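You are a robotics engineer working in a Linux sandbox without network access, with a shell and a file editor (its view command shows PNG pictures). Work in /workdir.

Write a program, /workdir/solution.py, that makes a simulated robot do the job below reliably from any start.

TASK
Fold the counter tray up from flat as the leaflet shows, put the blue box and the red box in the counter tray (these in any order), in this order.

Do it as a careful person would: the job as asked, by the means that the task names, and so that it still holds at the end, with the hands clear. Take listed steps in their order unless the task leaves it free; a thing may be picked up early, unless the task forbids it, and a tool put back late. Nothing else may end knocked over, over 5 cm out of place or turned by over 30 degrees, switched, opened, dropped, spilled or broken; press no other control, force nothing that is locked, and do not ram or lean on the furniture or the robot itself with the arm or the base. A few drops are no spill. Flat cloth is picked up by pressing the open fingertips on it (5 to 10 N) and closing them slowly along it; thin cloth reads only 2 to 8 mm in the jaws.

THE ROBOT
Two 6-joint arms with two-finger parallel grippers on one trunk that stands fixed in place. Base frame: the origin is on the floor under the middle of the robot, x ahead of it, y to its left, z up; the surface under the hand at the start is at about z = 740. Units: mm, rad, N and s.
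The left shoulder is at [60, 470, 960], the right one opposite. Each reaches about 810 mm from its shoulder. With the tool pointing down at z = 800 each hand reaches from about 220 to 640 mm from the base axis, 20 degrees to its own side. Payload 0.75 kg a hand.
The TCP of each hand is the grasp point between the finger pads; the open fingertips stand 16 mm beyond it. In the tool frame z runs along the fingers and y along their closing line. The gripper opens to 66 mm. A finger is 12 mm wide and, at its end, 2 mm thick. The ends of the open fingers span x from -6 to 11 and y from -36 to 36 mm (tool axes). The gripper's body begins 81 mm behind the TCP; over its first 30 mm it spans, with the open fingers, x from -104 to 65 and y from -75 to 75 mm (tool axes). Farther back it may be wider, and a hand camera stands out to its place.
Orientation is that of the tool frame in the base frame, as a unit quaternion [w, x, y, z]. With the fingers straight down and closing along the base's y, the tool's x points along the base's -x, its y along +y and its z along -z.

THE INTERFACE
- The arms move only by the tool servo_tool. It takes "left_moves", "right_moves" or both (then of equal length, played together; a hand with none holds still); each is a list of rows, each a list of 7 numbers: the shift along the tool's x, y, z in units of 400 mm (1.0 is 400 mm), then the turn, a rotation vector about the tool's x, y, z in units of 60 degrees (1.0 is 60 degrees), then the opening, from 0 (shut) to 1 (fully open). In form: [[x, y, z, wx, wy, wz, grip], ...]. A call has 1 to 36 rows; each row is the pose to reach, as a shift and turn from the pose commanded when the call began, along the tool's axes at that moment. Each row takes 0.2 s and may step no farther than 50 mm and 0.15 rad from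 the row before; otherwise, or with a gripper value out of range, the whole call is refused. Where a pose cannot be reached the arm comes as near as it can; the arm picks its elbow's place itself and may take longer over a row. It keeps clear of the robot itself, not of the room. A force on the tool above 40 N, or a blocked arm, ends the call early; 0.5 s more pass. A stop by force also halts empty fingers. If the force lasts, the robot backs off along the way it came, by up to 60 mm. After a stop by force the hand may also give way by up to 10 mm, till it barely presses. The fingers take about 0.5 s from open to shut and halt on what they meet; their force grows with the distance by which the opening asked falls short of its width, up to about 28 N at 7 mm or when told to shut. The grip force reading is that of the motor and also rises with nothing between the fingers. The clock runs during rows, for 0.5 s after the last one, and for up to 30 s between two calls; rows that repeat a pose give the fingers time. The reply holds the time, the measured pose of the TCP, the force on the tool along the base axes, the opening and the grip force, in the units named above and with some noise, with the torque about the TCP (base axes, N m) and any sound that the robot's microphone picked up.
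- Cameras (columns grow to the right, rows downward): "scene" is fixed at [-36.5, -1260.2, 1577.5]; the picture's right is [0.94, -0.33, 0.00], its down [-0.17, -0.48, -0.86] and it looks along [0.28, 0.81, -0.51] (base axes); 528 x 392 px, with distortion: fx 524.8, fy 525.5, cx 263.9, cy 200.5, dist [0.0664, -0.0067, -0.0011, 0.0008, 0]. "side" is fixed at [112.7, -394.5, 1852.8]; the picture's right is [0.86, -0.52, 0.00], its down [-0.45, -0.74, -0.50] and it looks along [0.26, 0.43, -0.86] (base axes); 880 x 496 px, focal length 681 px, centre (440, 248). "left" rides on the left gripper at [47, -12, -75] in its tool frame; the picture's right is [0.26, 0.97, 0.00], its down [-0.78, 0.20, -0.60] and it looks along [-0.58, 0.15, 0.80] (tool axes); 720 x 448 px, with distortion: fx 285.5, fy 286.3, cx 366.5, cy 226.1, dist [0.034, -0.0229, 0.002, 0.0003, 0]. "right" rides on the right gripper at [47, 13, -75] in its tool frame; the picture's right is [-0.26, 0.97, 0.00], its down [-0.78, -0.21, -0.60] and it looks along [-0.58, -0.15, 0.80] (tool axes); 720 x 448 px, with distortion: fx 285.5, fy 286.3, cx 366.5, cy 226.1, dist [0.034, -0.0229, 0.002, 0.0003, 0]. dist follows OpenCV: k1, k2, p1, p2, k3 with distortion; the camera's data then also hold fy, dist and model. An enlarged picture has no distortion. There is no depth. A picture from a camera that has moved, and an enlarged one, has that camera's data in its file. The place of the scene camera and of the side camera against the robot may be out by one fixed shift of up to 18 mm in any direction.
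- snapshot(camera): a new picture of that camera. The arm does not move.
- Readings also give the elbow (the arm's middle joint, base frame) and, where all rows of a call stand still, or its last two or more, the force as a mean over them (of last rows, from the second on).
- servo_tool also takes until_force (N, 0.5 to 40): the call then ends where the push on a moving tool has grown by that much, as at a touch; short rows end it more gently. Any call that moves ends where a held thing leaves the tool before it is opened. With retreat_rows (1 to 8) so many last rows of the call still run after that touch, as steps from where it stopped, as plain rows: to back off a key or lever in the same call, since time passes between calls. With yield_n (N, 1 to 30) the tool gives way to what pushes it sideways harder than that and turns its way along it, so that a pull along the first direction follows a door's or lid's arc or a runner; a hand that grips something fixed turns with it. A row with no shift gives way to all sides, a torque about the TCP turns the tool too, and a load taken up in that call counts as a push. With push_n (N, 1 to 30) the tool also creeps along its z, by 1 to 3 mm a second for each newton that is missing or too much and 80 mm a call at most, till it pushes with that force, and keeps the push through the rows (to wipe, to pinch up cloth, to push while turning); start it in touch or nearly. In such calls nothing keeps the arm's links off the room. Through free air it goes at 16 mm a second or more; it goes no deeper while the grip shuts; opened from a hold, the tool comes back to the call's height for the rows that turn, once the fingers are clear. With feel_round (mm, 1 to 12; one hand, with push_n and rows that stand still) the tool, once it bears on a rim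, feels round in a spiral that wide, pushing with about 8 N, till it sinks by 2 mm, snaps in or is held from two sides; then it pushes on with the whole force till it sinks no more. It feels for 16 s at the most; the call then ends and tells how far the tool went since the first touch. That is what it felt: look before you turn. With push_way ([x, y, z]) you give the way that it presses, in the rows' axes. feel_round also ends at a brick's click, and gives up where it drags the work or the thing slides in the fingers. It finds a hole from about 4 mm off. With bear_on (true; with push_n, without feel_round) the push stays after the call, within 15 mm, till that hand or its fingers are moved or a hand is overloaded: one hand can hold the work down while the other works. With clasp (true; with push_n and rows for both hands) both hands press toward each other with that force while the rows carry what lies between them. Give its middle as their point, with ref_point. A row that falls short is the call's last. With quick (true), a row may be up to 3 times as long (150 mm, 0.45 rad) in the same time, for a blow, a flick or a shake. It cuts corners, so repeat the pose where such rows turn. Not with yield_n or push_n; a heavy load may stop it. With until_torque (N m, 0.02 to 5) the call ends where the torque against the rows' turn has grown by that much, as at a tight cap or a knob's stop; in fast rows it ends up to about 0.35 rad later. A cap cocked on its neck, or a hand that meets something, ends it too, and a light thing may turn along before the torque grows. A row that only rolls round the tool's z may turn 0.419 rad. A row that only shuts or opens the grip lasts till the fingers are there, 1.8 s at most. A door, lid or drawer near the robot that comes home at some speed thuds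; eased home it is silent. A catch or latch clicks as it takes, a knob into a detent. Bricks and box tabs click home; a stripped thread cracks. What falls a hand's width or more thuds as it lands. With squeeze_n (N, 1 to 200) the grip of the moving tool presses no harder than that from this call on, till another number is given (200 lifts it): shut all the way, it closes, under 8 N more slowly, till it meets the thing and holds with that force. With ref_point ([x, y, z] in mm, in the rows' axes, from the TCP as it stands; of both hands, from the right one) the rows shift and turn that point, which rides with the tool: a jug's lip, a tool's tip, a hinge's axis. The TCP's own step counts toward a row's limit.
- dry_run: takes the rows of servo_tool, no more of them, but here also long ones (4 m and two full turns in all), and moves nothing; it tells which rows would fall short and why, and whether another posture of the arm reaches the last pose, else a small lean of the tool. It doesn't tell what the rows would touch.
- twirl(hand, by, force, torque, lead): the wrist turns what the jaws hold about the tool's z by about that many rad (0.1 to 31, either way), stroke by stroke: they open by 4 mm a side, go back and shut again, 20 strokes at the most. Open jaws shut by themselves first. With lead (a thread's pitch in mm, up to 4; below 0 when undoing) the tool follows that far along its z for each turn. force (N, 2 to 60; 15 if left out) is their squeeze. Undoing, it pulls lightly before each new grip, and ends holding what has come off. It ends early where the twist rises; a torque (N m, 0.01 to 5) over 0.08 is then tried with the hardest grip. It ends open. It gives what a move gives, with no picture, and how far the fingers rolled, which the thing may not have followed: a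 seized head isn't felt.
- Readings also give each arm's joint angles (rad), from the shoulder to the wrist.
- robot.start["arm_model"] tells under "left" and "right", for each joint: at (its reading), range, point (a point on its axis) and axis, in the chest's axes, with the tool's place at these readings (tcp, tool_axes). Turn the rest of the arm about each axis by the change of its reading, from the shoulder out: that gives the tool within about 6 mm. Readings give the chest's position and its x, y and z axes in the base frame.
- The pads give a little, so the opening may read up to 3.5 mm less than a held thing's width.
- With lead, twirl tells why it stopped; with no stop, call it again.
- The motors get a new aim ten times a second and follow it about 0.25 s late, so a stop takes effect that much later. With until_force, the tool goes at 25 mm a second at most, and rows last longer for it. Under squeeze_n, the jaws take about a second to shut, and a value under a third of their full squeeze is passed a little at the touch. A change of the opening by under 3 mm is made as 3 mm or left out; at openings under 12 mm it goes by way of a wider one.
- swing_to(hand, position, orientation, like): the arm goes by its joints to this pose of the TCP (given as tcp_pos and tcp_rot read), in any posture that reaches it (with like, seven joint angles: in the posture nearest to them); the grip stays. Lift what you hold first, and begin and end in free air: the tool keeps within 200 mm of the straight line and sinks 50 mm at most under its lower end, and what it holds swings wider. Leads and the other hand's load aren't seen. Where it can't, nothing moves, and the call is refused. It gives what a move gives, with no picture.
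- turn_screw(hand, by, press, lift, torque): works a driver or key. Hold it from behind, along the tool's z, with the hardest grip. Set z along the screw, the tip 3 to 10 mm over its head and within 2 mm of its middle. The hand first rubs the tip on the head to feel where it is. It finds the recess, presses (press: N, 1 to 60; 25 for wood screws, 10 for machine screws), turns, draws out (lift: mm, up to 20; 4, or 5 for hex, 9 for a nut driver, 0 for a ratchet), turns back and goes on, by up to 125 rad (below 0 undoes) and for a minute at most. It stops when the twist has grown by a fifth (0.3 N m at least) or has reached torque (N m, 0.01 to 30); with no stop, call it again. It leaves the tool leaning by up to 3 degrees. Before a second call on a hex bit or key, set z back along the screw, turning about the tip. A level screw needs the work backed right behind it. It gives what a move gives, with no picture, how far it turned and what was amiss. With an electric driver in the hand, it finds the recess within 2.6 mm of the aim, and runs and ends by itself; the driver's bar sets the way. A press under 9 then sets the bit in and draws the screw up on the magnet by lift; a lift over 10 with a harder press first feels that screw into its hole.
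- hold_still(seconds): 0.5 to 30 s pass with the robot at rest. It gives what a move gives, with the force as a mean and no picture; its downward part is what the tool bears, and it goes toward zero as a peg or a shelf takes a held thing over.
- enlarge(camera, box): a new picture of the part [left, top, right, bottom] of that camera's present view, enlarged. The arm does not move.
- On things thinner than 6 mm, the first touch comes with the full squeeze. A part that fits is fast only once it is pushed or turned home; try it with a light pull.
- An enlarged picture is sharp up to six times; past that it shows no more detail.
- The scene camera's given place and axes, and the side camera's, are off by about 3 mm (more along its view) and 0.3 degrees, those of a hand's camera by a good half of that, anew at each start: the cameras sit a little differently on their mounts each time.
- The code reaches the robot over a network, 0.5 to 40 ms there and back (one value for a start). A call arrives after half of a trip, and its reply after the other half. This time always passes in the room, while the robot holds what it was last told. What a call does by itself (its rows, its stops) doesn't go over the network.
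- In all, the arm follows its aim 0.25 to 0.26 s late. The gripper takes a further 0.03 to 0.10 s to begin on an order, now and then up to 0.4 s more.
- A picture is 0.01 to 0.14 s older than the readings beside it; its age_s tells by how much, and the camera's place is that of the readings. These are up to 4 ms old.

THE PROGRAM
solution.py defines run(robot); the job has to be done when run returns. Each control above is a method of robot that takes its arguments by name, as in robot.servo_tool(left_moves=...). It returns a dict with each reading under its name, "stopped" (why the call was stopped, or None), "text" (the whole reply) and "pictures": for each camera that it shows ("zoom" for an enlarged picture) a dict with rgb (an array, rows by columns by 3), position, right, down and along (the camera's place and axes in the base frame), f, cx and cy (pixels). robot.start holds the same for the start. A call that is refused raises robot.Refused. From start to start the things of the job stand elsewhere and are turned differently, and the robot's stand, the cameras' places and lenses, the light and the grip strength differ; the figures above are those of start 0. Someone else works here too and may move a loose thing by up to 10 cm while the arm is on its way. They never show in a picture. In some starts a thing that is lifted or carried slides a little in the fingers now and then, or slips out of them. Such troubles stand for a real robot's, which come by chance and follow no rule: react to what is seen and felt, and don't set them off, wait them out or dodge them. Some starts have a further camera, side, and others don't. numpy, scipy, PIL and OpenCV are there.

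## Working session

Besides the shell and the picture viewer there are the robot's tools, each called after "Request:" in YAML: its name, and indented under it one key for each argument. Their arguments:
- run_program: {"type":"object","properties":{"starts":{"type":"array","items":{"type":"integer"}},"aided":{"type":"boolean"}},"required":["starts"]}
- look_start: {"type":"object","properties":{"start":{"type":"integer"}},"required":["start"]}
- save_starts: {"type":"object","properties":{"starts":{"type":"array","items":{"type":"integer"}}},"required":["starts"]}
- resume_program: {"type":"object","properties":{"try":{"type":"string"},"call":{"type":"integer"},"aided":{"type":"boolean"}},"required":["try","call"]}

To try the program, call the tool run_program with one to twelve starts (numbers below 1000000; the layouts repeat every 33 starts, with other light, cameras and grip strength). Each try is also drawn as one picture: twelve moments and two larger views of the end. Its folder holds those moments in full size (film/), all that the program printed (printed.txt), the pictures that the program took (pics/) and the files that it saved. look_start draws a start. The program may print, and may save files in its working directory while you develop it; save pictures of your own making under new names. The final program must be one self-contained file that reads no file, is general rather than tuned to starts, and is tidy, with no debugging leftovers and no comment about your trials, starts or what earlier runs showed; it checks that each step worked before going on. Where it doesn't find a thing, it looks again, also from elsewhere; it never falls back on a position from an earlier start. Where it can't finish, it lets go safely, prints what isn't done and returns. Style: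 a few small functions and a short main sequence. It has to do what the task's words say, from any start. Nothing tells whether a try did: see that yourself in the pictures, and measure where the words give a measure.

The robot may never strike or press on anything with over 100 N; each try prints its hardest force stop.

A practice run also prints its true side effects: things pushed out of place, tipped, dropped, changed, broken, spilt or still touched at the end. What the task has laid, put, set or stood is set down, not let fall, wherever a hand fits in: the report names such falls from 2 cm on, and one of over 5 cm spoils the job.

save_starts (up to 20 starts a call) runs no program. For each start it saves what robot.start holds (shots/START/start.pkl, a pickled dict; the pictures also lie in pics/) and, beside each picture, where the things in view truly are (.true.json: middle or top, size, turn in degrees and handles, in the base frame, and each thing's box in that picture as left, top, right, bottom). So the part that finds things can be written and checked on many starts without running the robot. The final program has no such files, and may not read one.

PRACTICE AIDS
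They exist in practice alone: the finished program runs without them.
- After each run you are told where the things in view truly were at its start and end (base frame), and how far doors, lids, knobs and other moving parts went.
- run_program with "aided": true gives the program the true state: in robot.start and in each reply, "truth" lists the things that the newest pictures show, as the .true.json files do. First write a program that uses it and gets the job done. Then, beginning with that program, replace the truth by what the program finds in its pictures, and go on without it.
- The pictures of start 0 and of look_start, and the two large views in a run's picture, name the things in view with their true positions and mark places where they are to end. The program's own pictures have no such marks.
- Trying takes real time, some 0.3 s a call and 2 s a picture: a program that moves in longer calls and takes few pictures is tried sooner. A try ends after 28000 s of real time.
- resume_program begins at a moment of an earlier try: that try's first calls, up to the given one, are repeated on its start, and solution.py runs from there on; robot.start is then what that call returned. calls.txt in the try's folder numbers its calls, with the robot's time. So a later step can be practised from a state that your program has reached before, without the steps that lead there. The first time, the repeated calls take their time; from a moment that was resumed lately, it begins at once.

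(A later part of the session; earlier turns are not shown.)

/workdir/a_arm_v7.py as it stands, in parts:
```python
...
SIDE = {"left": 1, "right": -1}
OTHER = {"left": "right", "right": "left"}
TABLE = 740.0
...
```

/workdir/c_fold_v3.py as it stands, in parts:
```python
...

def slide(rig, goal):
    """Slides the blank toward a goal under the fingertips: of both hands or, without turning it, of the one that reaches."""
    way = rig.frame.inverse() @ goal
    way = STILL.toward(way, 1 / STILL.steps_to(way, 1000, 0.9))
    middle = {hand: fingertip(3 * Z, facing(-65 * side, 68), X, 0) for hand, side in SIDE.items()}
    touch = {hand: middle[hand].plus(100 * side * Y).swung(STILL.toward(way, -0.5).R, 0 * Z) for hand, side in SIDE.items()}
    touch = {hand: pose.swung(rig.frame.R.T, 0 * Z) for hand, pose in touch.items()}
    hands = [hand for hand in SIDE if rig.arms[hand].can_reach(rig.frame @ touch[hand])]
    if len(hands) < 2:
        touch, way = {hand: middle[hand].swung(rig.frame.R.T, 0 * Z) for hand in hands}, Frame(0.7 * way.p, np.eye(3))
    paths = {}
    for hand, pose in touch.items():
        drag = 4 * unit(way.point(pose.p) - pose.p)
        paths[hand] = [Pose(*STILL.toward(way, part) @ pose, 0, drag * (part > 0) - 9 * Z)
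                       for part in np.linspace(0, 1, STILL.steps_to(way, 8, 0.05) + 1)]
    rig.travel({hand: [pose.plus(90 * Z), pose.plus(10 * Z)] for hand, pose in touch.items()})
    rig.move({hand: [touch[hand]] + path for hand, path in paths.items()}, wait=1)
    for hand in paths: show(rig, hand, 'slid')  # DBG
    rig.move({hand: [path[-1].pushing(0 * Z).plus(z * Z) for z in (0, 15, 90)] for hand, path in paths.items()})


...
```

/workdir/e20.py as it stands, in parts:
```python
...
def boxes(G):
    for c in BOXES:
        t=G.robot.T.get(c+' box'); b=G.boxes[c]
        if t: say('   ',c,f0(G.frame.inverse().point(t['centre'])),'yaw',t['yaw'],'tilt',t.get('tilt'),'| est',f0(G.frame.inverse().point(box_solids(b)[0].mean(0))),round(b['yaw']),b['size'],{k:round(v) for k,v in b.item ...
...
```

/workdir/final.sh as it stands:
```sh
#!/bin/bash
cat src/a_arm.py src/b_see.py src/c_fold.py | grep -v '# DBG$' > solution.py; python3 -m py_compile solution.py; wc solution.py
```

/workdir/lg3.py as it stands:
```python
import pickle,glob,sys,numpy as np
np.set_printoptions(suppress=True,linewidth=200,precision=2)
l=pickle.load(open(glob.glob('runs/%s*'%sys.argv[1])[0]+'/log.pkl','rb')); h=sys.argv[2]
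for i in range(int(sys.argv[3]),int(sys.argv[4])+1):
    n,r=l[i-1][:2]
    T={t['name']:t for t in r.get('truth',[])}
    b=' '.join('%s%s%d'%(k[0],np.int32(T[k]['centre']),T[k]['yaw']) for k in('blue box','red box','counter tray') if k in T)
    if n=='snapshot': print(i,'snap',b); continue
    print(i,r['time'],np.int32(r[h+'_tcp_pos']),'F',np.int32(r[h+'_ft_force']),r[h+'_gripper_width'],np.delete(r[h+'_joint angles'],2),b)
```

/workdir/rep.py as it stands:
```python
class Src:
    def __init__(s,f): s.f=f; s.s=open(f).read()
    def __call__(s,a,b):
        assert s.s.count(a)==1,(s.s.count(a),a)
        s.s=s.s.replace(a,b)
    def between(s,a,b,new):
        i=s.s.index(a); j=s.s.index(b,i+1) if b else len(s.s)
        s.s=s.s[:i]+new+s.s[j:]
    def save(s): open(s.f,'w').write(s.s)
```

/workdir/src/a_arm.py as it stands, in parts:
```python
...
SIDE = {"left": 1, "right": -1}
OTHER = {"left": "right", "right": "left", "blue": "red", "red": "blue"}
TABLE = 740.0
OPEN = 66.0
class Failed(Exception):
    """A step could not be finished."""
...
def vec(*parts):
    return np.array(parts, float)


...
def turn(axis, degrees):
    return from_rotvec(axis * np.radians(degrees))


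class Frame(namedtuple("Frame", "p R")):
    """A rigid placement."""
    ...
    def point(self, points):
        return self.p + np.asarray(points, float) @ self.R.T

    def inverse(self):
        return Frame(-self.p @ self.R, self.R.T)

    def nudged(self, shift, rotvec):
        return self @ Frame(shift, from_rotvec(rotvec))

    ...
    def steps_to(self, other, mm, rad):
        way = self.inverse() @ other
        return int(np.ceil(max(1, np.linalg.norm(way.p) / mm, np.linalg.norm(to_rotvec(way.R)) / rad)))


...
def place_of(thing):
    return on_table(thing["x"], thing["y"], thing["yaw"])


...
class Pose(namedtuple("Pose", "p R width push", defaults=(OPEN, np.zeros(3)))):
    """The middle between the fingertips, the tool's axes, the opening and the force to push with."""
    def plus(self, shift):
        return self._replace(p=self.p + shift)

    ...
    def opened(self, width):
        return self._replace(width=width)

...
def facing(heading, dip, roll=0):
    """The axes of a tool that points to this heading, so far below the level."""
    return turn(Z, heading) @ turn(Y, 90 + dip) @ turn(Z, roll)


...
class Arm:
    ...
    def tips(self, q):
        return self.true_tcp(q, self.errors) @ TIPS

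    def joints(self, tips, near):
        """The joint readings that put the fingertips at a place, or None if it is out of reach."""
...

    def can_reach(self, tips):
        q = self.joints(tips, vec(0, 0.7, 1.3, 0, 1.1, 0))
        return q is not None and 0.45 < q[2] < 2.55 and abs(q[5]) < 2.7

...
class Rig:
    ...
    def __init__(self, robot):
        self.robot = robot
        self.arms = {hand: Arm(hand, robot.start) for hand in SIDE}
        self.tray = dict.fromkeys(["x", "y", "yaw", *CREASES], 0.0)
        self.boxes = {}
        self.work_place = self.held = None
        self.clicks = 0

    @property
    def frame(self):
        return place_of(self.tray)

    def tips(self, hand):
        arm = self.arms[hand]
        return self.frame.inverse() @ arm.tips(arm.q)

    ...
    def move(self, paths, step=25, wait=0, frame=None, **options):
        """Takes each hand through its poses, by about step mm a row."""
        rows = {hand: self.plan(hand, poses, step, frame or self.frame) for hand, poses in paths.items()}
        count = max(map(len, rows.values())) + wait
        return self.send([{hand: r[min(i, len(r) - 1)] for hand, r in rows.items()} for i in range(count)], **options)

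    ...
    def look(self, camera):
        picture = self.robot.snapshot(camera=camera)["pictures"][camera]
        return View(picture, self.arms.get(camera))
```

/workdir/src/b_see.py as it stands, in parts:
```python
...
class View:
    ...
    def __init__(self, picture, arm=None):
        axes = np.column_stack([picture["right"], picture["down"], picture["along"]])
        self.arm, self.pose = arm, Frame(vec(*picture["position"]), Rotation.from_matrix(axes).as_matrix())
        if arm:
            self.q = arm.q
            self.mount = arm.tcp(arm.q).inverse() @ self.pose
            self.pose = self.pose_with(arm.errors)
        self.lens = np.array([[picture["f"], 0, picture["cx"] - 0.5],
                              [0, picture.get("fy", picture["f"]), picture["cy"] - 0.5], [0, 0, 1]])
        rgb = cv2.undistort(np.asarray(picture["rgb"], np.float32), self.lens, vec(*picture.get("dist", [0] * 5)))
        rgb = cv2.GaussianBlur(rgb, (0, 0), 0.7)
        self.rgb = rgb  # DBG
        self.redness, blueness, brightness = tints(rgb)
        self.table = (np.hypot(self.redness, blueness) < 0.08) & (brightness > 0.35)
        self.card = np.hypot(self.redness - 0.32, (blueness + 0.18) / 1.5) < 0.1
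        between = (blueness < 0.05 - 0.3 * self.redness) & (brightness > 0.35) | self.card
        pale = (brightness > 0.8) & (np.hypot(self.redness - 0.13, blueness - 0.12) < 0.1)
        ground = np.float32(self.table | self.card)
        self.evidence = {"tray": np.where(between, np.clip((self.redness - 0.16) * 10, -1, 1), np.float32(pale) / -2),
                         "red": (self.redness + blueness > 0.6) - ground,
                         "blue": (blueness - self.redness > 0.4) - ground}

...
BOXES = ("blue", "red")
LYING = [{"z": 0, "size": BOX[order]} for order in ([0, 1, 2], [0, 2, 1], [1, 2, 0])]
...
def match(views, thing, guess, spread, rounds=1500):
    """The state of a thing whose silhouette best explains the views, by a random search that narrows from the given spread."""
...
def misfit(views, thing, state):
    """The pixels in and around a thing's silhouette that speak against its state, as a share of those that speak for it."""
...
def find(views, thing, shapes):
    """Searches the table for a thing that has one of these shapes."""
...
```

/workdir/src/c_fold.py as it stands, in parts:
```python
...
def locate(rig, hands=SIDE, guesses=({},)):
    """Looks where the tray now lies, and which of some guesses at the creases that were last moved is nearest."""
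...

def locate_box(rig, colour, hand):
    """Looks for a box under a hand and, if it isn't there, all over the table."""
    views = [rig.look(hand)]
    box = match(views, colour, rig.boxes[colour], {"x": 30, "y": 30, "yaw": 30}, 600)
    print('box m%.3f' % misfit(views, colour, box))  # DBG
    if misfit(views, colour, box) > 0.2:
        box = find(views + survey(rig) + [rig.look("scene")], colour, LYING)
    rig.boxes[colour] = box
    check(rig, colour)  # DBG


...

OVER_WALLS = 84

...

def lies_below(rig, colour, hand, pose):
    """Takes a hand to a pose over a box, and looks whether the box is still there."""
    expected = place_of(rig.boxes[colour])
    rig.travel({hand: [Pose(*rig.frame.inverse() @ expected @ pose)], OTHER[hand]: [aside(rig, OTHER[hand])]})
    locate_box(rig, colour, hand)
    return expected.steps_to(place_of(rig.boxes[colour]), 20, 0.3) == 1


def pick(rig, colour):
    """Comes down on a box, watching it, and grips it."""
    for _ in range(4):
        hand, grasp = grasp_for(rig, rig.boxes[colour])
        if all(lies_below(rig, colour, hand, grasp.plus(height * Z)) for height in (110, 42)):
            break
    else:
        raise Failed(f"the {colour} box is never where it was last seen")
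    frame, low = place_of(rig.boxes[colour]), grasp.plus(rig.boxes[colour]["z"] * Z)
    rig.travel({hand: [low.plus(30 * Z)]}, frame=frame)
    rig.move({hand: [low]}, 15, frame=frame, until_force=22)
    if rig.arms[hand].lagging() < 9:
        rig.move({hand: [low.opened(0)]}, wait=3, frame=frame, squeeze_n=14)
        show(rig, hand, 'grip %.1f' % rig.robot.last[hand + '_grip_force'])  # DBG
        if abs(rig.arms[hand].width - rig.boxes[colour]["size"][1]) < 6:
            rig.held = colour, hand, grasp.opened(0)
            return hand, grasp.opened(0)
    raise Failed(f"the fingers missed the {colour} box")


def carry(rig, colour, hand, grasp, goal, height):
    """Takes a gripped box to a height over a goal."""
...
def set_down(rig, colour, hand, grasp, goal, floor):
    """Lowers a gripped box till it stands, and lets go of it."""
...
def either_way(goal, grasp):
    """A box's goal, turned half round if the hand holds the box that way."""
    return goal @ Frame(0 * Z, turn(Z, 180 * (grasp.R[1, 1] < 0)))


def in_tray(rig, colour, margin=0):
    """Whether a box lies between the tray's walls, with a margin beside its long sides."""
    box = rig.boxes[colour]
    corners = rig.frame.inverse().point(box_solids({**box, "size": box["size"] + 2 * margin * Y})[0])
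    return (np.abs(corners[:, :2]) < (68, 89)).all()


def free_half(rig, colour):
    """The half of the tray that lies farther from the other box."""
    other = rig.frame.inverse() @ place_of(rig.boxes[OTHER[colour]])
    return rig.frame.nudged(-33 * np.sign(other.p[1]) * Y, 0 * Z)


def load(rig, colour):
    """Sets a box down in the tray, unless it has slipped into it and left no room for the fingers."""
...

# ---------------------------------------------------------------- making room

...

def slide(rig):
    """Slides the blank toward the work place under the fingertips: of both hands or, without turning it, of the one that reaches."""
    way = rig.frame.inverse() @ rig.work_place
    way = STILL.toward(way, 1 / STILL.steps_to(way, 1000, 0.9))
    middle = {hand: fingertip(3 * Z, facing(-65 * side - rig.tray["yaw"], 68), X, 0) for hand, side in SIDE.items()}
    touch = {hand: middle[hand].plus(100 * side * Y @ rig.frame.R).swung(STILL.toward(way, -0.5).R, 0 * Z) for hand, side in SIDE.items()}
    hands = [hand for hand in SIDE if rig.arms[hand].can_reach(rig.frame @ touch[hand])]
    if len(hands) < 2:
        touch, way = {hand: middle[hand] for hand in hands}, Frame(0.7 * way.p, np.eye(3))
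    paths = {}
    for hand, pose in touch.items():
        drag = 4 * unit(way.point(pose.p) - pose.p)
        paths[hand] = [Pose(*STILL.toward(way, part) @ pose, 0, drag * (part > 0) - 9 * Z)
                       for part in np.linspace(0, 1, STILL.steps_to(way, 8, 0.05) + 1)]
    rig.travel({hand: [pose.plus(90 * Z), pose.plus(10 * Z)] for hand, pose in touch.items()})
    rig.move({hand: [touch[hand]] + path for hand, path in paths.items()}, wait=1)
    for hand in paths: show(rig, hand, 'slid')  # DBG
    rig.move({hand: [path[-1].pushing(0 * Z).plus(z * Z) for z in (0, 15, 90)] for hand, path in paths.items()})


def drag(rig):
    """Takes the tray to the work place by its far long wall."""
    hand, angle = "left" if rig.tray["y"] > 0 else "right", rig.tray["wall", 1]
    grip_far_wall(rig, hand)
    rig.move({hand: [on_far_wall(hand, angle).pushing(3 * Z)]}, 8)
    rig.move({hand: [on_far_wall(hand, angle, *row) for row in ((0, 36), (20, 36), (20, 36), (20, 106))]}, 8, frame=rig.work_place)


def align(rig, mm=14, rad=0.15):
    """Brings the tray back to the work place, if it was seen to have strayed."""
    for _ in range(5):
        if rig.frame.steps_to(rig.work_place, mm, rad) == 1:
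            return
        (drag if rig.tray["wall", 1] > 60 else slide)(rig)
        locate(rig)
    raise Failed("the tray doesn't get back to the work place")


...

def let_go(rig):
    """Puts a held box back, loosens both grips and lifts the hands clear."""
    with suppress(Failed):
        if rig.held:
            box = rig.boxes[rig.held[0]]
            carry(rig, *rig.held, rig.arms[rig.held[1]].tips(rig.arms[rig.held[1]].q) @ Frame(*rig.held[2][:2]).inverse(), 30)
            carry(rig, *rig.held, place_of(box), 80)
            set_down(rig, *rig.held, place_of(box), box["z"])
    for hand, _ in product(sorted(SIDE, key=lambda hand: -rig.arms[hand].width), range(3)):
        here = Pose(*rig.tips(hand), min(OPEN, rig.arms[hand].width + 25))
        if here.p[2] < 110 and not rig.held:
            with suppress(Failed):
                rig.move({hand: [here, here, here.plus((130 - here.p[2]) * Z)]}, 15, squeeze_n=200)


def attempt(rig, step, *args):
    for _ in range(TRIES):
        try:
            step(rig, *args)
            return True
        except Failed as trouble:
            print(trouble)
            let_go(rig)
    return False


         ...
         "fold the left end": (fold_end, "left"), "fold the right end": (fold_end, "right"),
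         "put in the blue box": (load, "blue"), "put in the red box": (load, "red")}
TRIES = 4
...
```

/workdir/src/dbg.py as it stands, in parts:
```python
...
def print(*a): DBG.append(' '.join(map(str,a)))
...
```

Request:
resume_program:
  try: "055_start26"
  call: 276
  aided: true

```text
start 26: the program ran to its end; ended at 746 s after 156 calls; force stops 1, the hardest at 40 N; side effects: boxed blue was dropped, not set down; blue box was let fall 7 cm into its place; picture: runs/057_start26/film.png
truly, at the start (base frame, mm): counter tray middle [444.0, 53.0, 741.0], turned 64.0 degrees; blue box middle [419.0, 303.0, 761.0], turned -178.0 degrees; counter tray inside top [440.0, 54.0, 743.0], turned 64.0 degrees; red box middle [320.0, -213.0, 761.0], turned -172.0 degrees; counter tray left inner wall middle [364.0, -113.0, 741.0], turned to 0.0 degrees (shut 90.0, open 0.0); counter tray left wall top middle [378.0, -85.0, 741.0], turned to 0.0 degrees (shut 90.0, open 0.0); counter tray left outer wall middle [392.0, -55.0, 741.0], turned to 0.0 degrees (shut 90.0, open 0.0); counter tray right back ear middle [412.0, 197.0, 741.0], turned to 0.0 degrees (shut 90.0, open 0.0); counter tray left back ear middle [311.0, -12.0, 741.0], turned to 0.0 degrees (shut 90.0, open 0.0); counter tray back wall middle [360.0, 93.0, 741.0], turned to 0.0 degrees (shut 90.0, open 0.0); counter tray left front ear middle [476.0, -92.0, 741.0], turned to 0.0 degrees (shut 90.0, open 0.0); counter tray right outer wall middle [496.0, 161.0, 741.0], turned to 0.0 degrees (shut 90.0, open 0.0); counter tray right wall top middle [510.0, 190.0, 741.0], turned to 0.0 degrees (shut 90.0, open 0.0); counter tray right inner wall middle [524.0, 219.0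, 741.0], turned to 0.0 degrees (shut 90.0, open 0.0); counter tray front wall middle [528.0, 12.0, 741.0], turned to 0.0 degrees (shut 90.0, open 0.0); counter tray right front ear middle [577.0, 117.0, 741.0], turned to 0.0 degrees (shut 90.0, open 0.0)
truly, at the end (base frame, mm): counter tray middle [402.0, -19.0, 741.0], turned 75.0 degrees; blue box middle [420.0, 121.0, 766.0], turned 163.0 degrees; counter tray inside top [398.0, -18.0, 743.0], turned 75.0 degrees; red box middle [394.0, -56.0, 769.0], turned 164.0 degrees; counter tray right wall top middle [424.0, 66.0, 799.0], turned to 91.0 degrees (shut 90.0, open 0.0); counter tray left wall top middle [380.0, -104.0, 799.0], turned to 92.5 degrees (shut 90.0, open 0.0); counter tray right back ear middle [390.0, 75.0, 769.0], turned to 89.6 degrees (shut 90.0, open 0.0); counter tray right outer wall middle [425.0, 69.0, 771.0], turned to 89.5 degrees (shut 90.0, open 0.0); counter tray left outer wall middle [379.0, -107.0, 771.0], turned to 89.5 degrees (shut 90.0, open 0.0); counter tray right inner wall middle [423.0, 62.0, 771.0], turned to 88.3 degrees (shut 90.0, open 0.0); counter tray left inner wall middle [381.0, -100.0, 771.0], turned to 86.8 degrees (shut 90.0, open 0.0); counter tray right front ear middle [458.0, 57.0, 769.0], turned to 89.6 degrees (shut 90.0, open 0.0); counter tray left back ear middle [345.0, -95.0, 769.0], turned to 89.6 degrees (shut 90.0, open 0.0); counter tray back wall middle [340.0, -3.0, 771.0], turned to 90.2 degrees (shut 90.0, open 0.0); counter tray front wall middle [464.0, -35.0, 771.0], turned to 90.6 degrees (shut 90.0, open 0.0); counter tray leaflet middle [723.0, 135.0, 873.0], turned -77.0 degrees
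truly, parts that move: counter tray left inner wall turns from 90 (shut) to 0 (open) degrees: 0 at the start, 0 to 88.1 on the way, 86.8 at the end; counter tray left wall top turns from 90 (shut) to 0 (open) degrees: 0 at the start, 0 to 92.5 on the way, 92.5 at the end; counter tray left outer wall turns from 90 (shut) to 0 (open) degrees: 0 at the start, 0 to 89.5 on the way, 89.5 at the end; counter tray right back ear turns from 90 (shut) to 0 (open) degrees: 0 at the start, 0 to 89.6 on the way, 89.6 at the end; counter tray left back ear turns from 90 (shut) to 0 (open) degrees: 0 at the start, 0 to 89.6 on the way, 89.6 at the end; counter tray back wall turns from 90 (shut) to 0 (open) degrees: 0 at the start, 0 to 90.2 on the way, 90.2 at the end; counter tray left front ear turns from 90 (shut) to 0 (open) degrees: 0 at the start, 0 to 89.6 on the way, 89.6 at the end; counter tray right outer wall turns from 90 (shut) to 0 (open) degrees: 0 at the start, 0 to 89.5 on the way, 89.5 at the end
!! #33 load the blue box isn't to be seen | N90 F91 L[90,90|90,91,88] R[90,90|90,91,88] @3,-18,1 -3 t0
    blue 38,106,26 yaw 163.0 tilt 90 | est 149,313,21 -16 [90. 52. 42.] {'z': 0}
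    red 156,-238,21 yaw -152.0 tilt 0 | est 155,-233,21 28 [90. 52. 42.] {'z': 0}
!! #48 load the blue box isn't to be seen | N90 F91 L[90,90|90,91,88] R[90,90|90,91,88] @2,-4,1 -3 t0
    blue 32,122,26 yaw 163.0 tilt 90 | est 134,334,21 -16 [90. 52. 42.] {'z': 0}
    red 165,-216,21 yaw -152.0 tilt 0 | est 163,-212,21 28 [90. 52. 42.] {'z': 0}
!! #63 load the blue box isn't to be seen | N90 F91 L[90,90|90,91,88] R[90,90|90,91,88] @2,-4,1 -3 t0
    blue 32,122,26 yaw 163.0 tilt 90 | est 136,334,21 -16 [90. 52. 42.] {'z': 0}
    red 164,-217,21 yaw -152.0 tilt 0 | est 162,-212,21 28 [90. 52. 42.] {'z': 0}
!! #78 load the blue box isn't to be seen | N90 F91 L[90,90|90,91,88] R[90,90|90,91,88] @2,-4,1 -3 t0
    blue 32,122,26 yaw 163.0 tilt 90 | est 134,334,21 -16 [90. 52. 42.] {'z': 0}
    red 165,-216,21 yaw -152.0 tilt 0 | est 163,-211,21 28 [90. 52. 42.] {'z': 0}
NOT DONE put in the blue box
!! #113 load the red box has slipped out of the fingers | N90 F91 L[90,90|90,91,88] R[90,90|90,92,87] @36,-5,1 -7 t0
    blue 32,125,26 yaw 163.0 tilt 90 | est 134,338,21 -16 [90. 52. 42.] {'z': 0}
    red 40,-30,29 yaw 176.0 tilt 90 | est 39,-28,26 -5 [90. 42. 52.] {'z': 0}
!! #124 load stopped in row 6 (right hand): the arm was blocked; the commanded pose is now th | N90 F91 L[90,90|90,91,88] R[90,90|90,92,87] @1,-5,1 -7 t0
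    blue -12,126,26 yaw 163.0 tilt 90 | est 74,346,21 -16 [90. 52. 42.] {'z': 0}
    red 3,-38,59 yaw 176.0 tilt 94 | est 6,-25,26 -4 [90. 42. 52.] {'z': 0}
END N90 F91 L[90,90|90,91,88] R[90,90|90,92,87] @2,-3,1 -15 t0
    blue -16,137,26 yaw 163.0 tilt 90 | est 41,366,21 -16 [90. 52. 42.] {'z': 0}
    red 4,-41,29 yaw 164.0 tilt 90 | est 1,-39,29 -16 [90. 42. 52.] {'z': 3}
```

```bash
cd /workdir && cut -c1-170 runs/057_start26/dbg.txt; ls runs/057_start26/pics | grep png | head -40 | tr '\n' ' '
```

```text
== put in the blue box
#3 m0.003  -2.4 3.2 -0.6 to--39 in--28
box m0.005
#5 blue  blue -2,0,0
box m0.018
#7 blue  blue -1,0,0
grip 14.0 l 143,291,24 / 156,341,24 w51.2 err 2,1,-1 F -2,0,7 N90 F91 L[90,90|90,91,88] R[90,90|90,91,88] @2,-3,1 0 t0
carried l 141,289,109 / 155,338,109 w51.2 err 0,-2,0 F 13,-4,-4 N90 F91 L[90,90|90,91,88] R[90,90|90,91,88] @2,-3,1 0 t0
#15 m0.001  -2.4 4.4 -0.3 to--39 in--28
carried l 21,76,110 / 28,127,110 w51.5 err 0,2,1 F -8,8,-3 N90 F91 L[90,90|90,91,88] R[90,90|90,91,88] @2,-4,1 0 t0
carried l 1,33,109 / 1,33,109 w0.0 err 1,0,0 F 2,-2,2 N90 F91 L[90,90|90,91,88] R[90,90|90,91,88] @3,-18,1 -3 t0
box m20.000
find blue [1.3, 1.3, 1.3, 0.96, 0.95, 2.24, 1.89, 1.7, 1.9]
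!! #33 load the blue box isn't to be seen | N90 F91 L[90,90|90,91,88] R[90,90|90,91,88] @3,-18,1 -3 t0
#36 m0.002  -1.7 4.1 0.2 to--39 in--28
box m20.000
find blue [2.03, 2.03, 3.18, 1.58, 1.54, 3.05, 1.94, 1.83, 1.94]
!! #48 load the blue box isn't to be seen | N90 F91 L[90,90|90,91,88] R[90,90|90,91,88] @2,-4,1 -3 t0
#51 m0.002  -1.8 3.9 0.4 to--39 in--28
box m20.000
find blue [2.13, 2.11, 3.3, 1.62, 1.61, 3.13, 2.04, 1.94, 2.05]
!! #63 load the blue box isn't to be seen | N90 F91 L[90,90|90,91,88] R[90,90|90,91,88] @2,-4,1 -3 t0
#66 m0.002  -1.8 3.8 0.1 to--38 in--28
box m20.000
find blue [2.17, 2.16, 3.36, 1.64, 1.64, 3.18, 2.05, 1.99, 2.06]
!! #78 load the blue box isn't to be seen | N90 F91 L[90,90|90,91,88] R[90,90|90,91,88] @2,-4,1 -3 t0
== put in the red box
#81 m0.002  -1.8 3.8 0.3 to--38 in--28
box m0.004
#83 red  red -1,3,0
box m0.021
#85 red  red -1,3,0
grip 13.4 r 176,-235,26 / 150,-190,26 w51.5 err 1,0,1 F -3,-2,6 N90 F91 L[90,90|90,91,88] R[90,90|90,91,88] @2,-4,1 -3 t0
carried r 176,-235,110 / 150,-191,110 w51.5 err 0,0,1 F 3,2,-4 N90 F91 L[90,90|90,91,88] R[90,90|90,91,88] @2,-4,1 -3 t0
#93 m0.002  -1.8 0.3 0.2 wa++2 to--38 in--28
carried r 24,-103,109 / 17,-52,109 w51.5 err 0,0,0 F -2,-4,-3 N90 F91 L[90,90|90,91,88] R[90,90|90,91,88] @2,0,1 -3 t0
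carried r 0,-33,107 / 0,-33,107 w0.0 err 0,0,-2 F -7,-11,-1 N90 F91 L[90,90|90,91,88] R[90,90|90,92,87] @36,-5,1 -7 t0
box m20.000
find red [0.37, 0.37, 0.37, 0.15, 0.15, 0.15, 0.86, 0.85, 0.87]
#113 red  red -1,2,-1
!! #113 load the red box has slipped out of the fingers | N90 F91 L[90,90|90,91,88] R[90,90|90,92,87] @36,-5,1 -7 t0
#116 m0.004  -1.9 3.1 -0.2 to--39 in--27
box m0.093
#118 red  red -2,3,-1
box m0.050
#120 red  red -2,3,0
grip 14.6 r 6,-46,33 / 4,-5,33 w41.7 err -1,0,-2 F -7,-12,1 N90 F91 L[90,90|90,91,88] R[90,90|90,92,87] @2,-3,1 -7 t0
   >> stopped in row 6 (right hand): the arm was blocked; the commanded pose is now the measured one
!! #124 load stopped in row 6 (right hand): the arm was blocked; the commanded pose is now th | N90 F91 L[90,90|90,91,88] R[90,90|90,92,87] @1,-5,1 -7 t0
carried r 3,-54,87 / 0,-13,83 w41.7 err -2,-1,-8 F 18,33,-12 N90 F91 L[90,90|90,91,88] R[90,90|90,92,87] @1,-5,1 -7 t0
   >> stopped in row 2 (right hand): the force on the tool passed its limit at 40 N (the readings are from after the stop); the commanded pose is now the measured one
#132 m0.003  -0.7 4.0 0.1 to--39 in--27
box m0.021
#134 red  red 0,2,1
box m0.100
#136 red  red -3,3,1
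box m0.073
#138 red  red -2,3,1
grip 13.7 r -2,-59,36 / -4,-17,36 w41.7 err -1,-1,1 F 1,1,6 N90 F91 L[90,90|90,91,88] R[90,90|90,92,87] @2,-5,1 -15 t0
carried r -1,-58,119 / -4,-16,119 w41.7 err 0,0,0 F 2,2,-9 N90 F91 L[90,90|90,91,88] R[90,90|90,92,87] @1,-8,1 -15 t0
#145 m0.002  -1.7 0.0 0.0 wa++2 to--39 in--27
carried r 0,-54,120 / 0,-12,119 w41.7 err 0,0,0 F 6,16,-6 N90 F91 L[90,90|90,91,88] R[90,90|90,92,87] @2,0,1 -15 t0
#148 m0.002  -1.7 0.0 0.0 wa++2 to--39 in--27
carried r 0,-54,121 / 0,-12,121 w41.7 err 0,0,2 F 4,15,-7 N90 F91 L[90,90|90,91,88] R[90,90|90,92,87] @2,0,1 -15 t0
down r 0,-55,36 / 0,-14,36 w41.7 err 0,-2,-2 F -1,-3,0 N90 F91 L[90,90|90,91,88] R[90,90|90,92,87] @2,0,1 -15 t0
box m0.063
#153 red  red -2,3,0
#156 m0.003  -1.2 3.7 0.3 to--39 in--27
323_left.png 324_right.png 326_left.png 328_left.png 336_right.png 339_scene.png 340_zoom.png 344_left.png 346_left.png 347_right.png 349_left.png 350_right.png 352_left.png 353_right.png 354_scene.png 356_left.png 357_right.png 359_left.png 361_left.png 362_right.png 364_left.png 365_right.png 367_left.png 368_right.png 369_scene.png 371_left.png 372_right.png 374_left.png 376_left.png 377_right.png 379_left.png 380_right.png 382_left.png 383_right.png 384_scene.png 386_left.png 387_right.png 389_left.png 391_left.png 392_right.png 
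```

View /workdir/runs/057_start26/film.png

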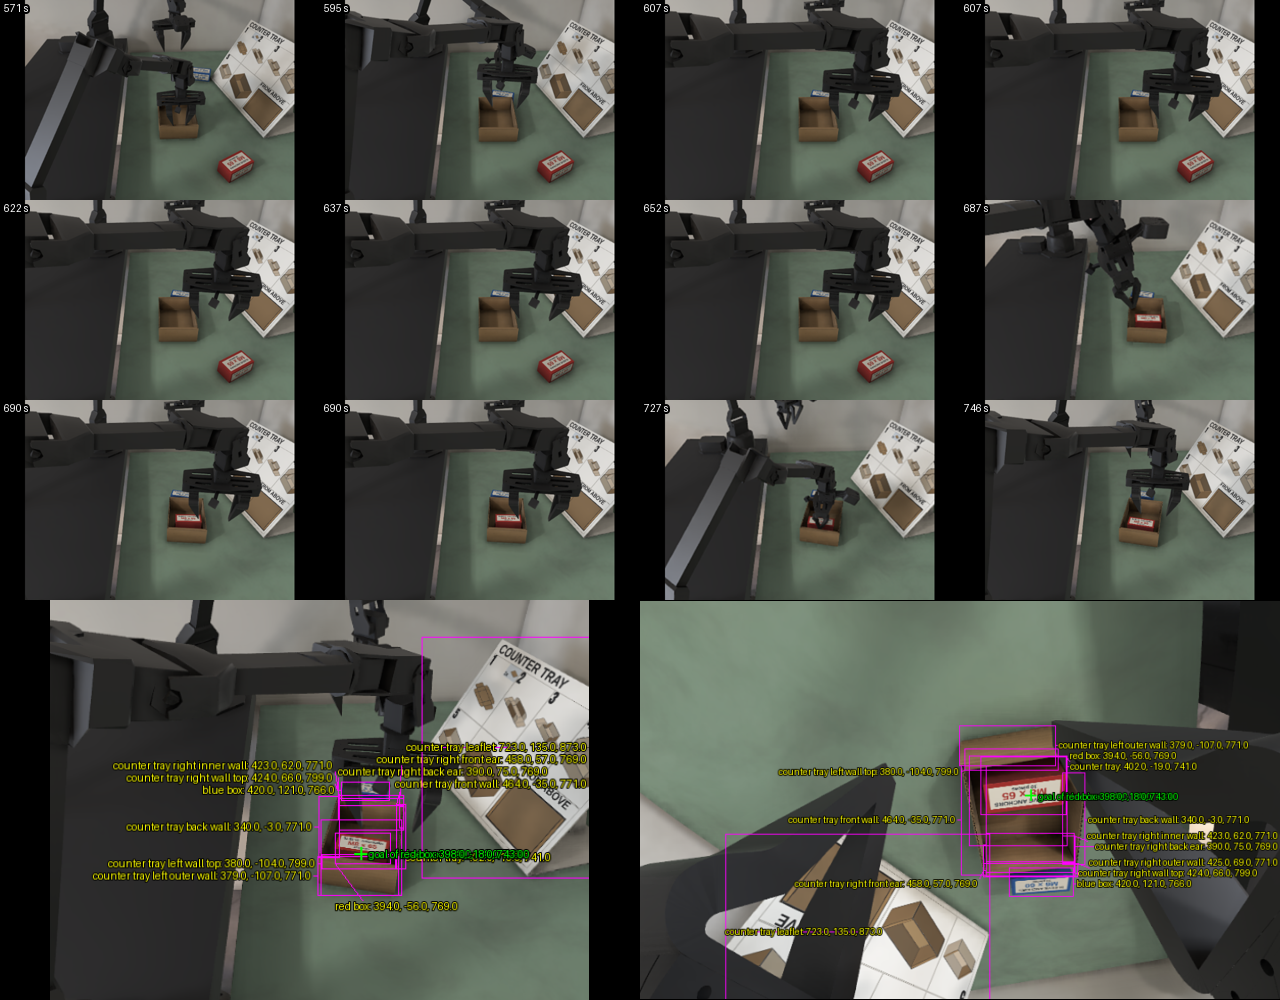

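```bash
cd /workdir && python3 lg3.py 057_start26 right 114 130 | cut -c1-150; python3 lg3.py 057_start26 left 119 126 | cut -c1-100; ls runs/057_start26/film; python3 - <<'E'
import pickle
l=pickle.load(open('runs/057_start26/log.pkl','rb'))
for i in (123,124,125,126,127,128): print(i, [x for x in l[i-1][1]['text'].split('\n') if not x.startswith(('left','chest','right'))])
E
```

```text
114 694.2 [ 385 -167  954] F [-6 -6 -2] 66.1 [ 0.78  0.3   1.52 -0.08  1.28 -0.62] b[420 121 766]163 r[421 -35 769]176 c[418  -9 741]83
115 snap b[420 121 766]163 r[421 -35 769]176 c[418  -9 741]83
116 snap b[420 121 766]163 r[421 -35 769]176 c[418  -9 741]83
117 698.7 [421 -25 902] F [-10 -14  -1] 66.1 [ 0.92  0.85  0.75 -0.08  1.49  0.98] b[420 121 766]163 r[421 -35 769]176 c[418  -9 741]83
118 snap b[420 121 766]163 r[421 -35 769]176 c[418  -9 741]83
119 700.0 [419 -23 833] F [1 1 2] 66.1 [ 0.92  0.91  0.88 -0.08  1.32  0.99] b[420 121 766]163 r[421 -35 769]176 c[418  -9 741]83
120 snap b[420 121 766]163 r[421 -35 769]176 c[418  -9 741]83
121 701.1 [419 -23 820] F [1 2 2] 66.1 [ 0.92  0.92  0.9  -0.08  1.28  0.98] b[420 121 766]163 r[421 -35 769]176 c[418  -9 741]83
122 702.8 [419 -24 790] F [1 1 3] 66.1 [ 0.92  0.96  0.93 -0.08  1.22  0.98] b[420 121 766]163 r[421 -35 769]176 c[418  -9 741]83
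123 705.0 [418 -24 787] F [ -8 -11   0] 41.7 [ 0.92  0.96  0.93 -0.08  1.21  0.98] b[420 121 766]163 r[421 -35 769]176 c[418  -9 741]83
124 706.9 [413 -32 816] F [ 2  3 -2] 41.7 [ 0.92  0.96  0.84 -0.08  1.39  0.97] b[420 121 766]163 r[414 -44 799]176 c[416 -11 741]83
125 707.9 [412 -33 831] F [  8   9 -13] 41.7 [ 0.92  0.96  0.8  -0.08  1.46  0.97] b[420 121 766]163 r[412 -45 814]176 c[416 -11 741]83
126 708.6 [412 -31 837] F [ 10  13 -14] 41.7 [ 0.92  0.96  0.78 -0.08  1.48  0.97] b[420 121 766]163 r[413 -43 819]176 c[416 -11 741]83
127 709.5 [413 -31 840] F [ 11  16 -13] 41.7 [ 0.92  0.95  0.77 -0.08  1.48  0.97] b[420 121 766]163 r[414 -42 823]176 c[416 -11 741]83
128 710.3 [413 -31 839] F [ 22  30 -11] 41.7 [ 0.92  0.95  0.77 -0.08  1.48  0.97] b[420 121 766]163 r[414 -42 822]176 c[416 -11 741]83
129 711.1 [411 -33 831] F [ -8 -10  -6] 41.7 [ 0.92  0.95  0.8  -0.08  1.46  0.98] b[420 121 766]163 r[412 -44 814]175 c[416 -11 741]83
130 714.5 [ 421 -168  971] F [7 8 0] 64.7 [ 0.73  0.36  1.38 -0.08  1.34 -0.68] b[420 121 766]163 r[394 -49 769]167 c[404 -15 741]75
119 700.0 [ 301  298 1018] F [ 3 -2  0] 66.1 [ 0.6  -0.18  1.92  0.03  1.43  0.08] b[420 121 766]163
120 snap b[420 121 766]163 r[421 -35 769]176 c[418  -9 741]83
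121 701.1 [ 301  298 1018] F [ 3 -2 -1] 66.1 [ 0.6  -0.18  1.92  0.03  1.43  0.08] b[420 121 766]163
122 702.8 [ 301  298 1018] F [ 4 -2  0] 66.1 [ 0.6  -0.18  1.92  0.03  1.43  0.08] b[420 121 766]163
123 705.0 [ 301  299 1018] F [ 3 -3  0] 66.1 [ 0.6  -0.18  1.92  0.03  1.43  0.08] b[420 121 766]163
124 706.9 [ 300  299 1018] F [-2  0 -1] 66.1 [ 0.6  -0.19  1.92  0.03  1.43  0.08] b[420 121 766]163
125 707.9 [ 300  299 1018] F [-2  0  0] 66.1 [ 0.6  -0.18  1.92  0.03  1.43  0.08] b[420 121 766]163
126 708.6 [ 301  299 1018] F [-2  0  0] 66.1 [ 0.6  -0.18  1.92  0.03  1.43  0.08] b[420 121 766]163
00_571s.png
01_595s.png
02_607s.png
03_607s.png
04_622s.png
05_637s.png
06_652s.png
07_687s.png
08_690s.png
09_690s.png
10_727s.png
11_746s.png
123 ['time: 705.0']
124 ['time: 706.9', 'stops so far: 1', 'stopped in row 6 (right hand): the arm was blocked; the commanded pose is now the measured one']
125 ['time: 707.9', 'stops so far: 1']
126 ['time: 708.6', 'stops so far: 1']
127 ['time: 709.5', 'stops so far: 1']
128 ['time: 710.3', 'stops so far: 1']
```

```bash
cd /workdir; cat lg9.py | head -30; python3 lg9.py 2>&1 | tail -32 | cut -c1-160; cat off.py
```

```text
import pickle,glob,sys,numpy as np
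from scipy.spatial.transform import Rotation as Ro
for run in sys.argv[1:]:
  for d in sorted(glob.glob('runs/%s*'%run)):
    l=pickle.load(open(d+'/log.pkl','rb')); o=''; first={}
    for i,e in enumerate(l):
        r=e[1]
        if 'left_tcp_pos' not in r: continue
        if 'thud' in r['text']: o+=' #%d THUD'%(i+1)
        for t in r.get('truth',[]):
            n=t['name']
            if n not in('blue box','red box'): continue
            c=np.array(t['centre']); h=min(('left','right'),key=lambda h:np.linalg.norm(r[h+'_tcp_pos']-c))
            rel=Ro.from_quat(np.roll(r[h+'_tcp_rot'],-1)).inv().apply(c-r[h+'_tcp_pos'])
            if np.linalg.norm(rel)<40 and r[h+'_gripper_width']<54:
                first.setdefault(n,[]).append((rel,t['tilt'],i+1))
            elif n in first:
                a=first.pop(n); dd=max(a,key=lambda x:np.linalg.norm(x[0]-a[0][0])+x[1])
                if np.linalg.norm(dd[0]-a[0][0])+dd[1]>2.5: o+=' #%d %s %s t%d'%(dd[2],n[0],np.round(dd[0]-a[0][0]),dd[1])
    if o: print(d[5:],o)
"""offline helpers: the program's modules + loaders"""
import glob,json,pickle,sys,os
for f in ['src/a_arm.py','src/b_see.py']+sorted(glob.glob('src/[c-w]_*.py')): exec(compile(open(f).read(),f,'exec'))
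np.set_printoptions(suppress=True,linewidth=200,precision=2)
def load(f):
    c=json.load(open(f[:-4]+'.json')); c={k:(np.array(v,float) if isinstance(v,list) else v) for k,v in c.items()}
    c['rgb']=cv2.imread(f)[:,:,::-1].copy(); return c
def start(n):
    s=pickle.load(open(f'shots/{n}/start.pkl','rb')); T={}
    for f in glob.glob(f'shots/{n}/pics/*.true.json'):
        for t in json.load(open(f))['things']: T[t['name']]=t
    return s,T
def newest(): return max(glob.glob('runs/*'),key=os.path.getmtime)
def views(d=None):
    """hand-camera views of a run, with the arm state and truth at that moment"""
    d=d or newest(); log=pickle.load(open(d+'/log.pkl','rb')); fs=[f for f in sorted(glob.glob(d+'/pics/*.png')) if '/000_' not in f]
    arms={h:Arm(h,[l[1] for l in log if 'time' in l[1]][0]) for h in SIDE}; out=[]; k=0
    for i,(n,r,st,fr,tr,bx) in enumerate(log,1):
        if 'time' in r:
            for a in arms.values(): a.read(r)
        if n in('snapshot','enlarge'):
            f=fs[k]; k+=1; h=f[:-4].split('_')[-1]
            if h=='zoom': continue
            if h in arms and st[h][4].ndim==2: arms[h].errors=st[h][4]
            v=View(load(f),arms.get(h)); v.file=f; v.call=i; v.tray=tr; v.boxes=bx; v.frame=Frame(*fr); v.T={t['name'].replace('counter tray ',''):t for t in r.get('truth',[])}; out.append(v)
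    return arms,out
```

```bash
cd /workdir && python3 lg9.py 049 05[0-5] 2>&1 | tail -32 | cut -c1-200
```

```text
049_start15  #20 b [ 1. -3. -1.] t1 #31 r [0. 2. 0.] t1 #272 b [-6.  4.  3.] t1 #293 r [-3. -3. -2.] t1
050_start17  #20 r [-4. -0.  0.] t1 #229 b [ 4. -2. -1.] t1 #265 r [-2. -4. -0.] t1
050_start22  #23 r [-1.  3. -0.] t3 #248 b [ 1. -5.  1.] t0 #281 r [-3. -2.  0.] t1
050_start3  #19 b [-1.  3.  0.] t1 #39 r [-1. -7. -1.] t2
051_start0  #236 b [-0. -4.  1.] t1 #264 r [-1.  1.  2.] t1
051_start1  #238 b [-0.  5. -1.] t1
051_start18  #254 b [ 2.  1. -2.] t1 #284 r [-2.  1.  1.] t1
051_start3  #20 b [-1.  3.  0.] t1 #38 r [-2. -7. -3.] t3 #268 b [-1.  5. -0.] t0 #291 r [ 6.  7. -1.] t1
052_start2  #21 r [-2.  0.  0.] t1 #244 b [-2.  3.  2.] t0 #272 r [-2.  1.  2.] t1
052_start4  #21 b [-2.  2.  0.] t1 #255 b [-0. -5.  3.] t1 #285 r [ 1. -1. -1.] t1
052_start5  #41 r [-1. -2. -0.] t1 #252 b [ 1. -4.  4.] t1 #276 r [ 4.  3. -2.] t1
052_start6  #20 b [ 0. -2.  1.] t1 #238 b [-4.  7. -0.] t1 #264 r [ 2.  0. -1.] t1
052_start7  #21 r [-5. -3.  1.] t0
052_start8  #20 r [-5. -2.  1.] t1 #238 b [ 0. -7.  3.] t1 #264 r [ 4.  3. -0.] t1
053_start10  #35 r [ 1. -1.  0.] t1 #289 r [ 2.  0. -3.] t1
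053_start11  #21 b [ 1. -2.  0.] t1 #36 r [-1. -2. -1.] t1 #280 b [-1.  3.  1.] t1 #305 r [-2. -2. -0.] t1
053_start7  #21 r [-4. -4.  1.] t0 #232 b [-2. -5.  3.] t1 #255 r [ 5.  3. -2.] t1
053_start9  #34 r [0. 2. 0.] t1 #275 b [ 4. -1. -4.] t0 #306 r [-4. -1.  0.] t1
054_start12  #20 b [ 0.  2. -1.] t1 #253 b [-0. -3.  1.] t1 #280 r [0. 2. 2.] t1
054_start13  #20 r [-1. -1.  1.] t1 #247 b [-1.  2. -0.] t1 #275 r [-3. -4. -1.] t1
054_start14  #222 b [-3. -2.  3.] t1
054_start16  #20 r [3. 2. 0.] t0 #233 b [-1.  3. -0.] t1 #257 r [ 4.  1. -2.] t2
054_start19  #20 r [ 1. -1.  1.] t1 #262 b [-3.  6.  0.] t1 #292 r [ 3.  2. -2.] t1
054_start20  #241 b [ 3. -5. -1.] t1 #265 r [ 1. -2. -2.] t1
055_start21  #20 b [ 3. -3.  1.] t1 #34 r [ 1.  0. -1.] t2 #244 b [-0.  4. -1.] t1 #273 r [2. 0. 2.] t1
055_start23  #20 b [ 1. -2. -0.] t1 #270 b [-1. -3.  0.] t1
055_start24  #254 b [ 2. -4. -2.] t0 #274 r [-1.  1.  1.] t1
055_start25  #235 b [-5.  4.  0.] t1 #264 r [-3. -2. -1.] t1
055_start26  #76 r [1. 1. 0.] t1 #299 b [ 4. -4. -1.] t0 #327 r [-6. -7. -1.] t0
055_start27  #241 b [ 2. -5.  1.] t0 #276 r [ 1.  1. -1.] t1
```

```bash
cd /workdir && python3 - <<'E'
from rep import Src
r=Src('src/b_see.py')
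r('ground = np.float32(self.table | self.card)','ground = np.float32(self.table + 0.4 * self.card)')
r.save()
r=Src('src/a_arm.py')
r('OTHER = {"left": "right", "right": "left", "blue": "red", "red": "blue"}','OTHER = {"left": "right", "right": "left"}')
r('''    def can_reach(self, tips):
        q = self.joints(tips, vec(0, 0.7, 1.3, 0, 1.1, 0))
        return q is not None and 0.45 < q[2] < 2.55 and abs(q[5]) < 2.7''','''    def can_reach(self, tips, bend=0.45):
        """Whether the fingertips get to a place with the elbow bent at least so far."""
        q = self.joints(tips, vec(0, 0.7, 1.3, 0, 1.1, 0))
        return q is not None and bend < q[2] < 2.55 and abs(q[5]) < 2.7''')
r('''        self.clicks = 0
''','''        self.clicks, self.free_end = 0, 1
''')
r.save()
r=Src('src/c_fold.py')
r('''def locate_box(rig, colour, hand):
    """Looks for a box under a hand and, if it isn't there, all over the table."""
    views = [rig.look(hand)]
''','''def locate_box(rig, colour, *hands):
    """Looks for a box under the hands and, if it isn't there, all over the table."""
    views = [rig.look(hand) for hand in hands]
''')
r.between('OVER_WALLS = 84','def lies_below','''OVER_WALLS = 86


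def grasp_for(rig, box, goals):
    """A hand, and its pose in the box's frame, that grips a box by its long sides and carries it without stretching far."""
    for bend, dip, hand in product((0.8, 0.5), (90, 78, 65), sorted(SIDE, key=lambda hand: -SIDE[hand] * (box["y"] - 80))):
        inward = turn(Z, -30 * SIDE[hand]) @ X
        for heading in sorted((0, 180), key=lambda heading: -turn(Z, box["yaw"] + heading)[:, 0] @ inward):
            grasp = Pose((box["size"][2] - 17) * Z, facing(heading, dip), box["size"][1] + 14)
            places = [place_of(box)] + [either_way(goal, grasp) for goal in goals]
            if all(rig.arms[hand].can_reach(place @ grasp.plus(z * Z), bend) for place, z in product(places, (0, 110))):
                return hand, grasp
    raise Failed("the box is out of reach")


''')
r('''def pick(rig, colour):
    """Comes down on a box, watching it, and grips it."""
    for _ in range(4):
        hand, grasp = grasp_for(rig, rig.boxes[colour])
        if all(lies_below(rig, colour, hand, grasp.plus(height * Z)) for height in (110, 42)):''','''def pick(rig, colour, *goals):
    """Comes down on a box, watching it, and grips it."""
    for _ in range(4):
        hand, grasp = grasp_for(rig, rig.boxes[colour], goals)
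        if all(lies_below(rig, colour, hand, grasp.plus(height * Z).opened(OPEN)) for height in (110, 42)):''')
r.between('def free_half','# ---------------------------------------------------------------- making room','''def free_half(rig):
    return rig.frame.nudged(33 * rig.free_end * Y, 0 * Z)


def put_in(rig, colour):
    """Carries a box over the tray, which the other hand watches, and sets it down in the free half."""
    hand, grasp = pick(rig, colour, free_half(rig))
    carry(rig, colour, hand, grasp, place_of(rig.boxes[colour]), OVER_WALLS)
    for _ in range(2):
        locate(rig, [OTHER[hand]])
        goal = either_way(free_half(rig), grasp)
        carry(rig, colour, hand, grasp, goal, OVER_WALLS)
    set_down(rig, colour, hand, grasp, goal, 3)


def load(rig, colour):
    """Gets a box into the tray. One that has slipped in is set down anew, if the fingers fit beside it."""
    locate(rig)
    align(rig, 60, 0.5)
    x, y, _ = rig.frame.inverse().point(place_of(rig.boxes[colour]).p)
    if abs(x) < 85 and 95 < abs(y) < 145:
        drag(rig, rig.frame.nudged((y - 150 * np.sign(y)) * Y, 0 * Z))
        locate(rig)
    if in_tray(rig, colour, 26) or not in_tray(rig, colour):
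        put_in(rig, colour)
        locate(rig)
    if not in_tray(rig, colour):
        raise Failed(f"the {colour} box isn't in the tray")
    rig.free_end = -np.sign(rig.frame.inverse().point(place_of(rig.boxes[colour]).p)[1])


def inspect(rig):
    """Looks whether both boxes still lie in the tray, and loads again one that doesn't."""
    for colour in BOXES:
        locate(rig)
        locate_box(rig, colour, *SIDE)
        if not in_tray(rig, colour):
            load(rig, colour)


''')
r('''def slide(rig):
    """Slides the blank toward the work place under the fingertips: of both hands or, without turning it, of the one that reaches."""
    way = rig.frame.inverse() @ rig.work_place''','''def slide(rig, goal):
    """Slides the blank toward a goal under the fingertips: of both hands or, without turning it, of the one that reaches."""
    way = rig.frame.inverse() @ goal''')
r('''def drag(rig):
    """Takes the tray to the work place by its far long wall."""''','''def drag(rig, goal):
    """Takes the tray to a goal by its far long wall."""''')
r('8, frame=rig.work_place)','8, frame=goal)')
r('else slide)(rig)','else slide)(rig, rig.work_place)')
r('            slide(rig)\n','            slide(rig, rig.work_place)\n')
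r.between('def let_go','def attempt','''def put_back(rig, colour, hand, grasp):
    """Sets a held box down where it was picked up."""
    box, arm = rig.boxes[colour], rig.arms[hand]
    here = arm.tips(arm.q) @ Frame(grasp.p, grasp.R).inverse()
    below = Frame(np.r_[here.p[:2], TABLE], here.R)
    if below.steps_to(place_of(box), 15, 0.3) > 1:
        for place in (below, place_of(box)):
            carry(rig, colour, hand, grasp, place, OVER_WALLS)
    set_down(rig, colour, hand, grasp, place_of(box), box["z"])


def let_go(rig):
    """Puts a held box back, loosens both grips and lifts the hands clear."""
    for _ in range(3):
        with suppress(Failed):
            if rig.held:
                put_back(rig, *rig.held)
    for hand, _ in product(sorted(SIDE, key=lambda hand: -rig.arms[hand].width), range(3)):
        here = Pose(*rig.tips(hand), min(OPEN, rig.arms[hand].width + 25))
        if here.p[2] < 110 and not rig.held:
            with suppress(Failed):
                rig.move({hand: [here, here, here.plus((130 - here.p[2]) * Z)]}, 15, squeeze_n=200)


''')
r('''         "put in the blue box": (load, "blue"), "put in the red box": (load, "red")}''','''         "put in the blue box": (load, "blue"), "put in the red box": (load, "red"), "see both boxes in the tray": (inspect,)}''')
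r.save()
E
cat > t_box.py <<'E'
from off import *
for d in sorted(glob.glob('runs/05[45]*'))+['runs/057_start26']:
    arms,vs=views(d); vs=vs[-2:]; log=pickle.load(open(d+'/log.pkl','rb')); T={}
    for e in log[-8:]: T.update({t['name']:t for t in e[1].get('truth',[])})
    o=d[5:]
    for c in BOXES:
        g=vs[-1].boxes[c]; b=match(vs,c,g,{"x":30,"y":30,"yaw":30},600)
        o+=' | %s m%.2f moved %.0f,%.0f,%.0f'%(c,misfit(vs,c,b),b['x']-g['x'],b['y']-g['y'],b['yaw']-g['yaw'])
    print(o,flush=True)
arms,vs=views('runs/057_start26')
for a,b,c in((22,33,'blue'),(38,48,'blue'),(102,113,'red')):
    V=[v for v in vs if a<=v.call<=b]; print(len(V),find(V,c,LYING))
E
timeout 550 python3 t_box.py
```

```text
054_start12 | blue m0.02 moved -1,-1,-1 | red m0.08 moved -1,0,0
054_start13 | blue m0.17 moved 0,-17,2 | red m0.07 moved -1,0,0
054_start14 | blue m0.01 moved -1,-1,0 | red m0.08 moved -1,0,-0
054_start16 | blue m0.16 moved 0,-15,0 | red m0.09 moved -1,0,0
054_start19 | blue m0.03 moved -1,-1,0 | red m0.11 moved -1,2,1
054_start20 | blue m0.21 moved -1,-18,2 | red m0.10 moved -1,1,0
055_start21 | blue m0.18 moved -1,-16,2 | red m0.13 moved -1,1,0
055_start23 | blue m0.16 moved -1,-15,1 | red m0.09 moved 0,-0,0
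055_start24 | blue m0.16 moved -1,-14,2 | red m0.08 moved -0,1,0
055_start25 | blue m0.15 moved -1,-13,-0 | red m0.09 moved -0,1,-0
055_start26 | blue m0.18 moved -1,-13,-0 | red m0.09 moved -1,-0,2
055_start27 | blue m0.15 moved -1,-15,1 | red m0.09 moved -1,0,0
057_start26 | blue m28.00 moved 106,-21,-7 | red m0.03 moved 0,-0,-0
find blue [0.16, 0.16, 0.15, 0.19, 0.02, 0.01, 0.78, 0.88, 0.78]
8 {'z': 0, 'size': array([90., 42., 52.]), 'x': np.float64(418.54206586446855), 'y': np.float64(121.44599721093428), 'yaw': np.float64(-16.482295157673335)}
find blue [0.11, 0.12, 0.28, 0.03, 0.03, 0.25, 0.57, 0.54, 0.59]
8 {'z': 0, 'size': array([90., 42., 52.]), 'x': np.float64(418.81718282644437), 'y': np.float64(121.7065557719802), 'yaw': np.float64(-16.919980126769104)}
find red [0.15, 0.15, 0.15, 0.07, 0.07, 0.07, 0.15, 0.15, 0.16]
8 {'z': 0, 'size': array([90., 42., 52.]), 'x': np.float64(419.5536102456511), 'y': np.float64(-33.11336564787735), 'yaw': np.float64(-6.034638585349185)}
```

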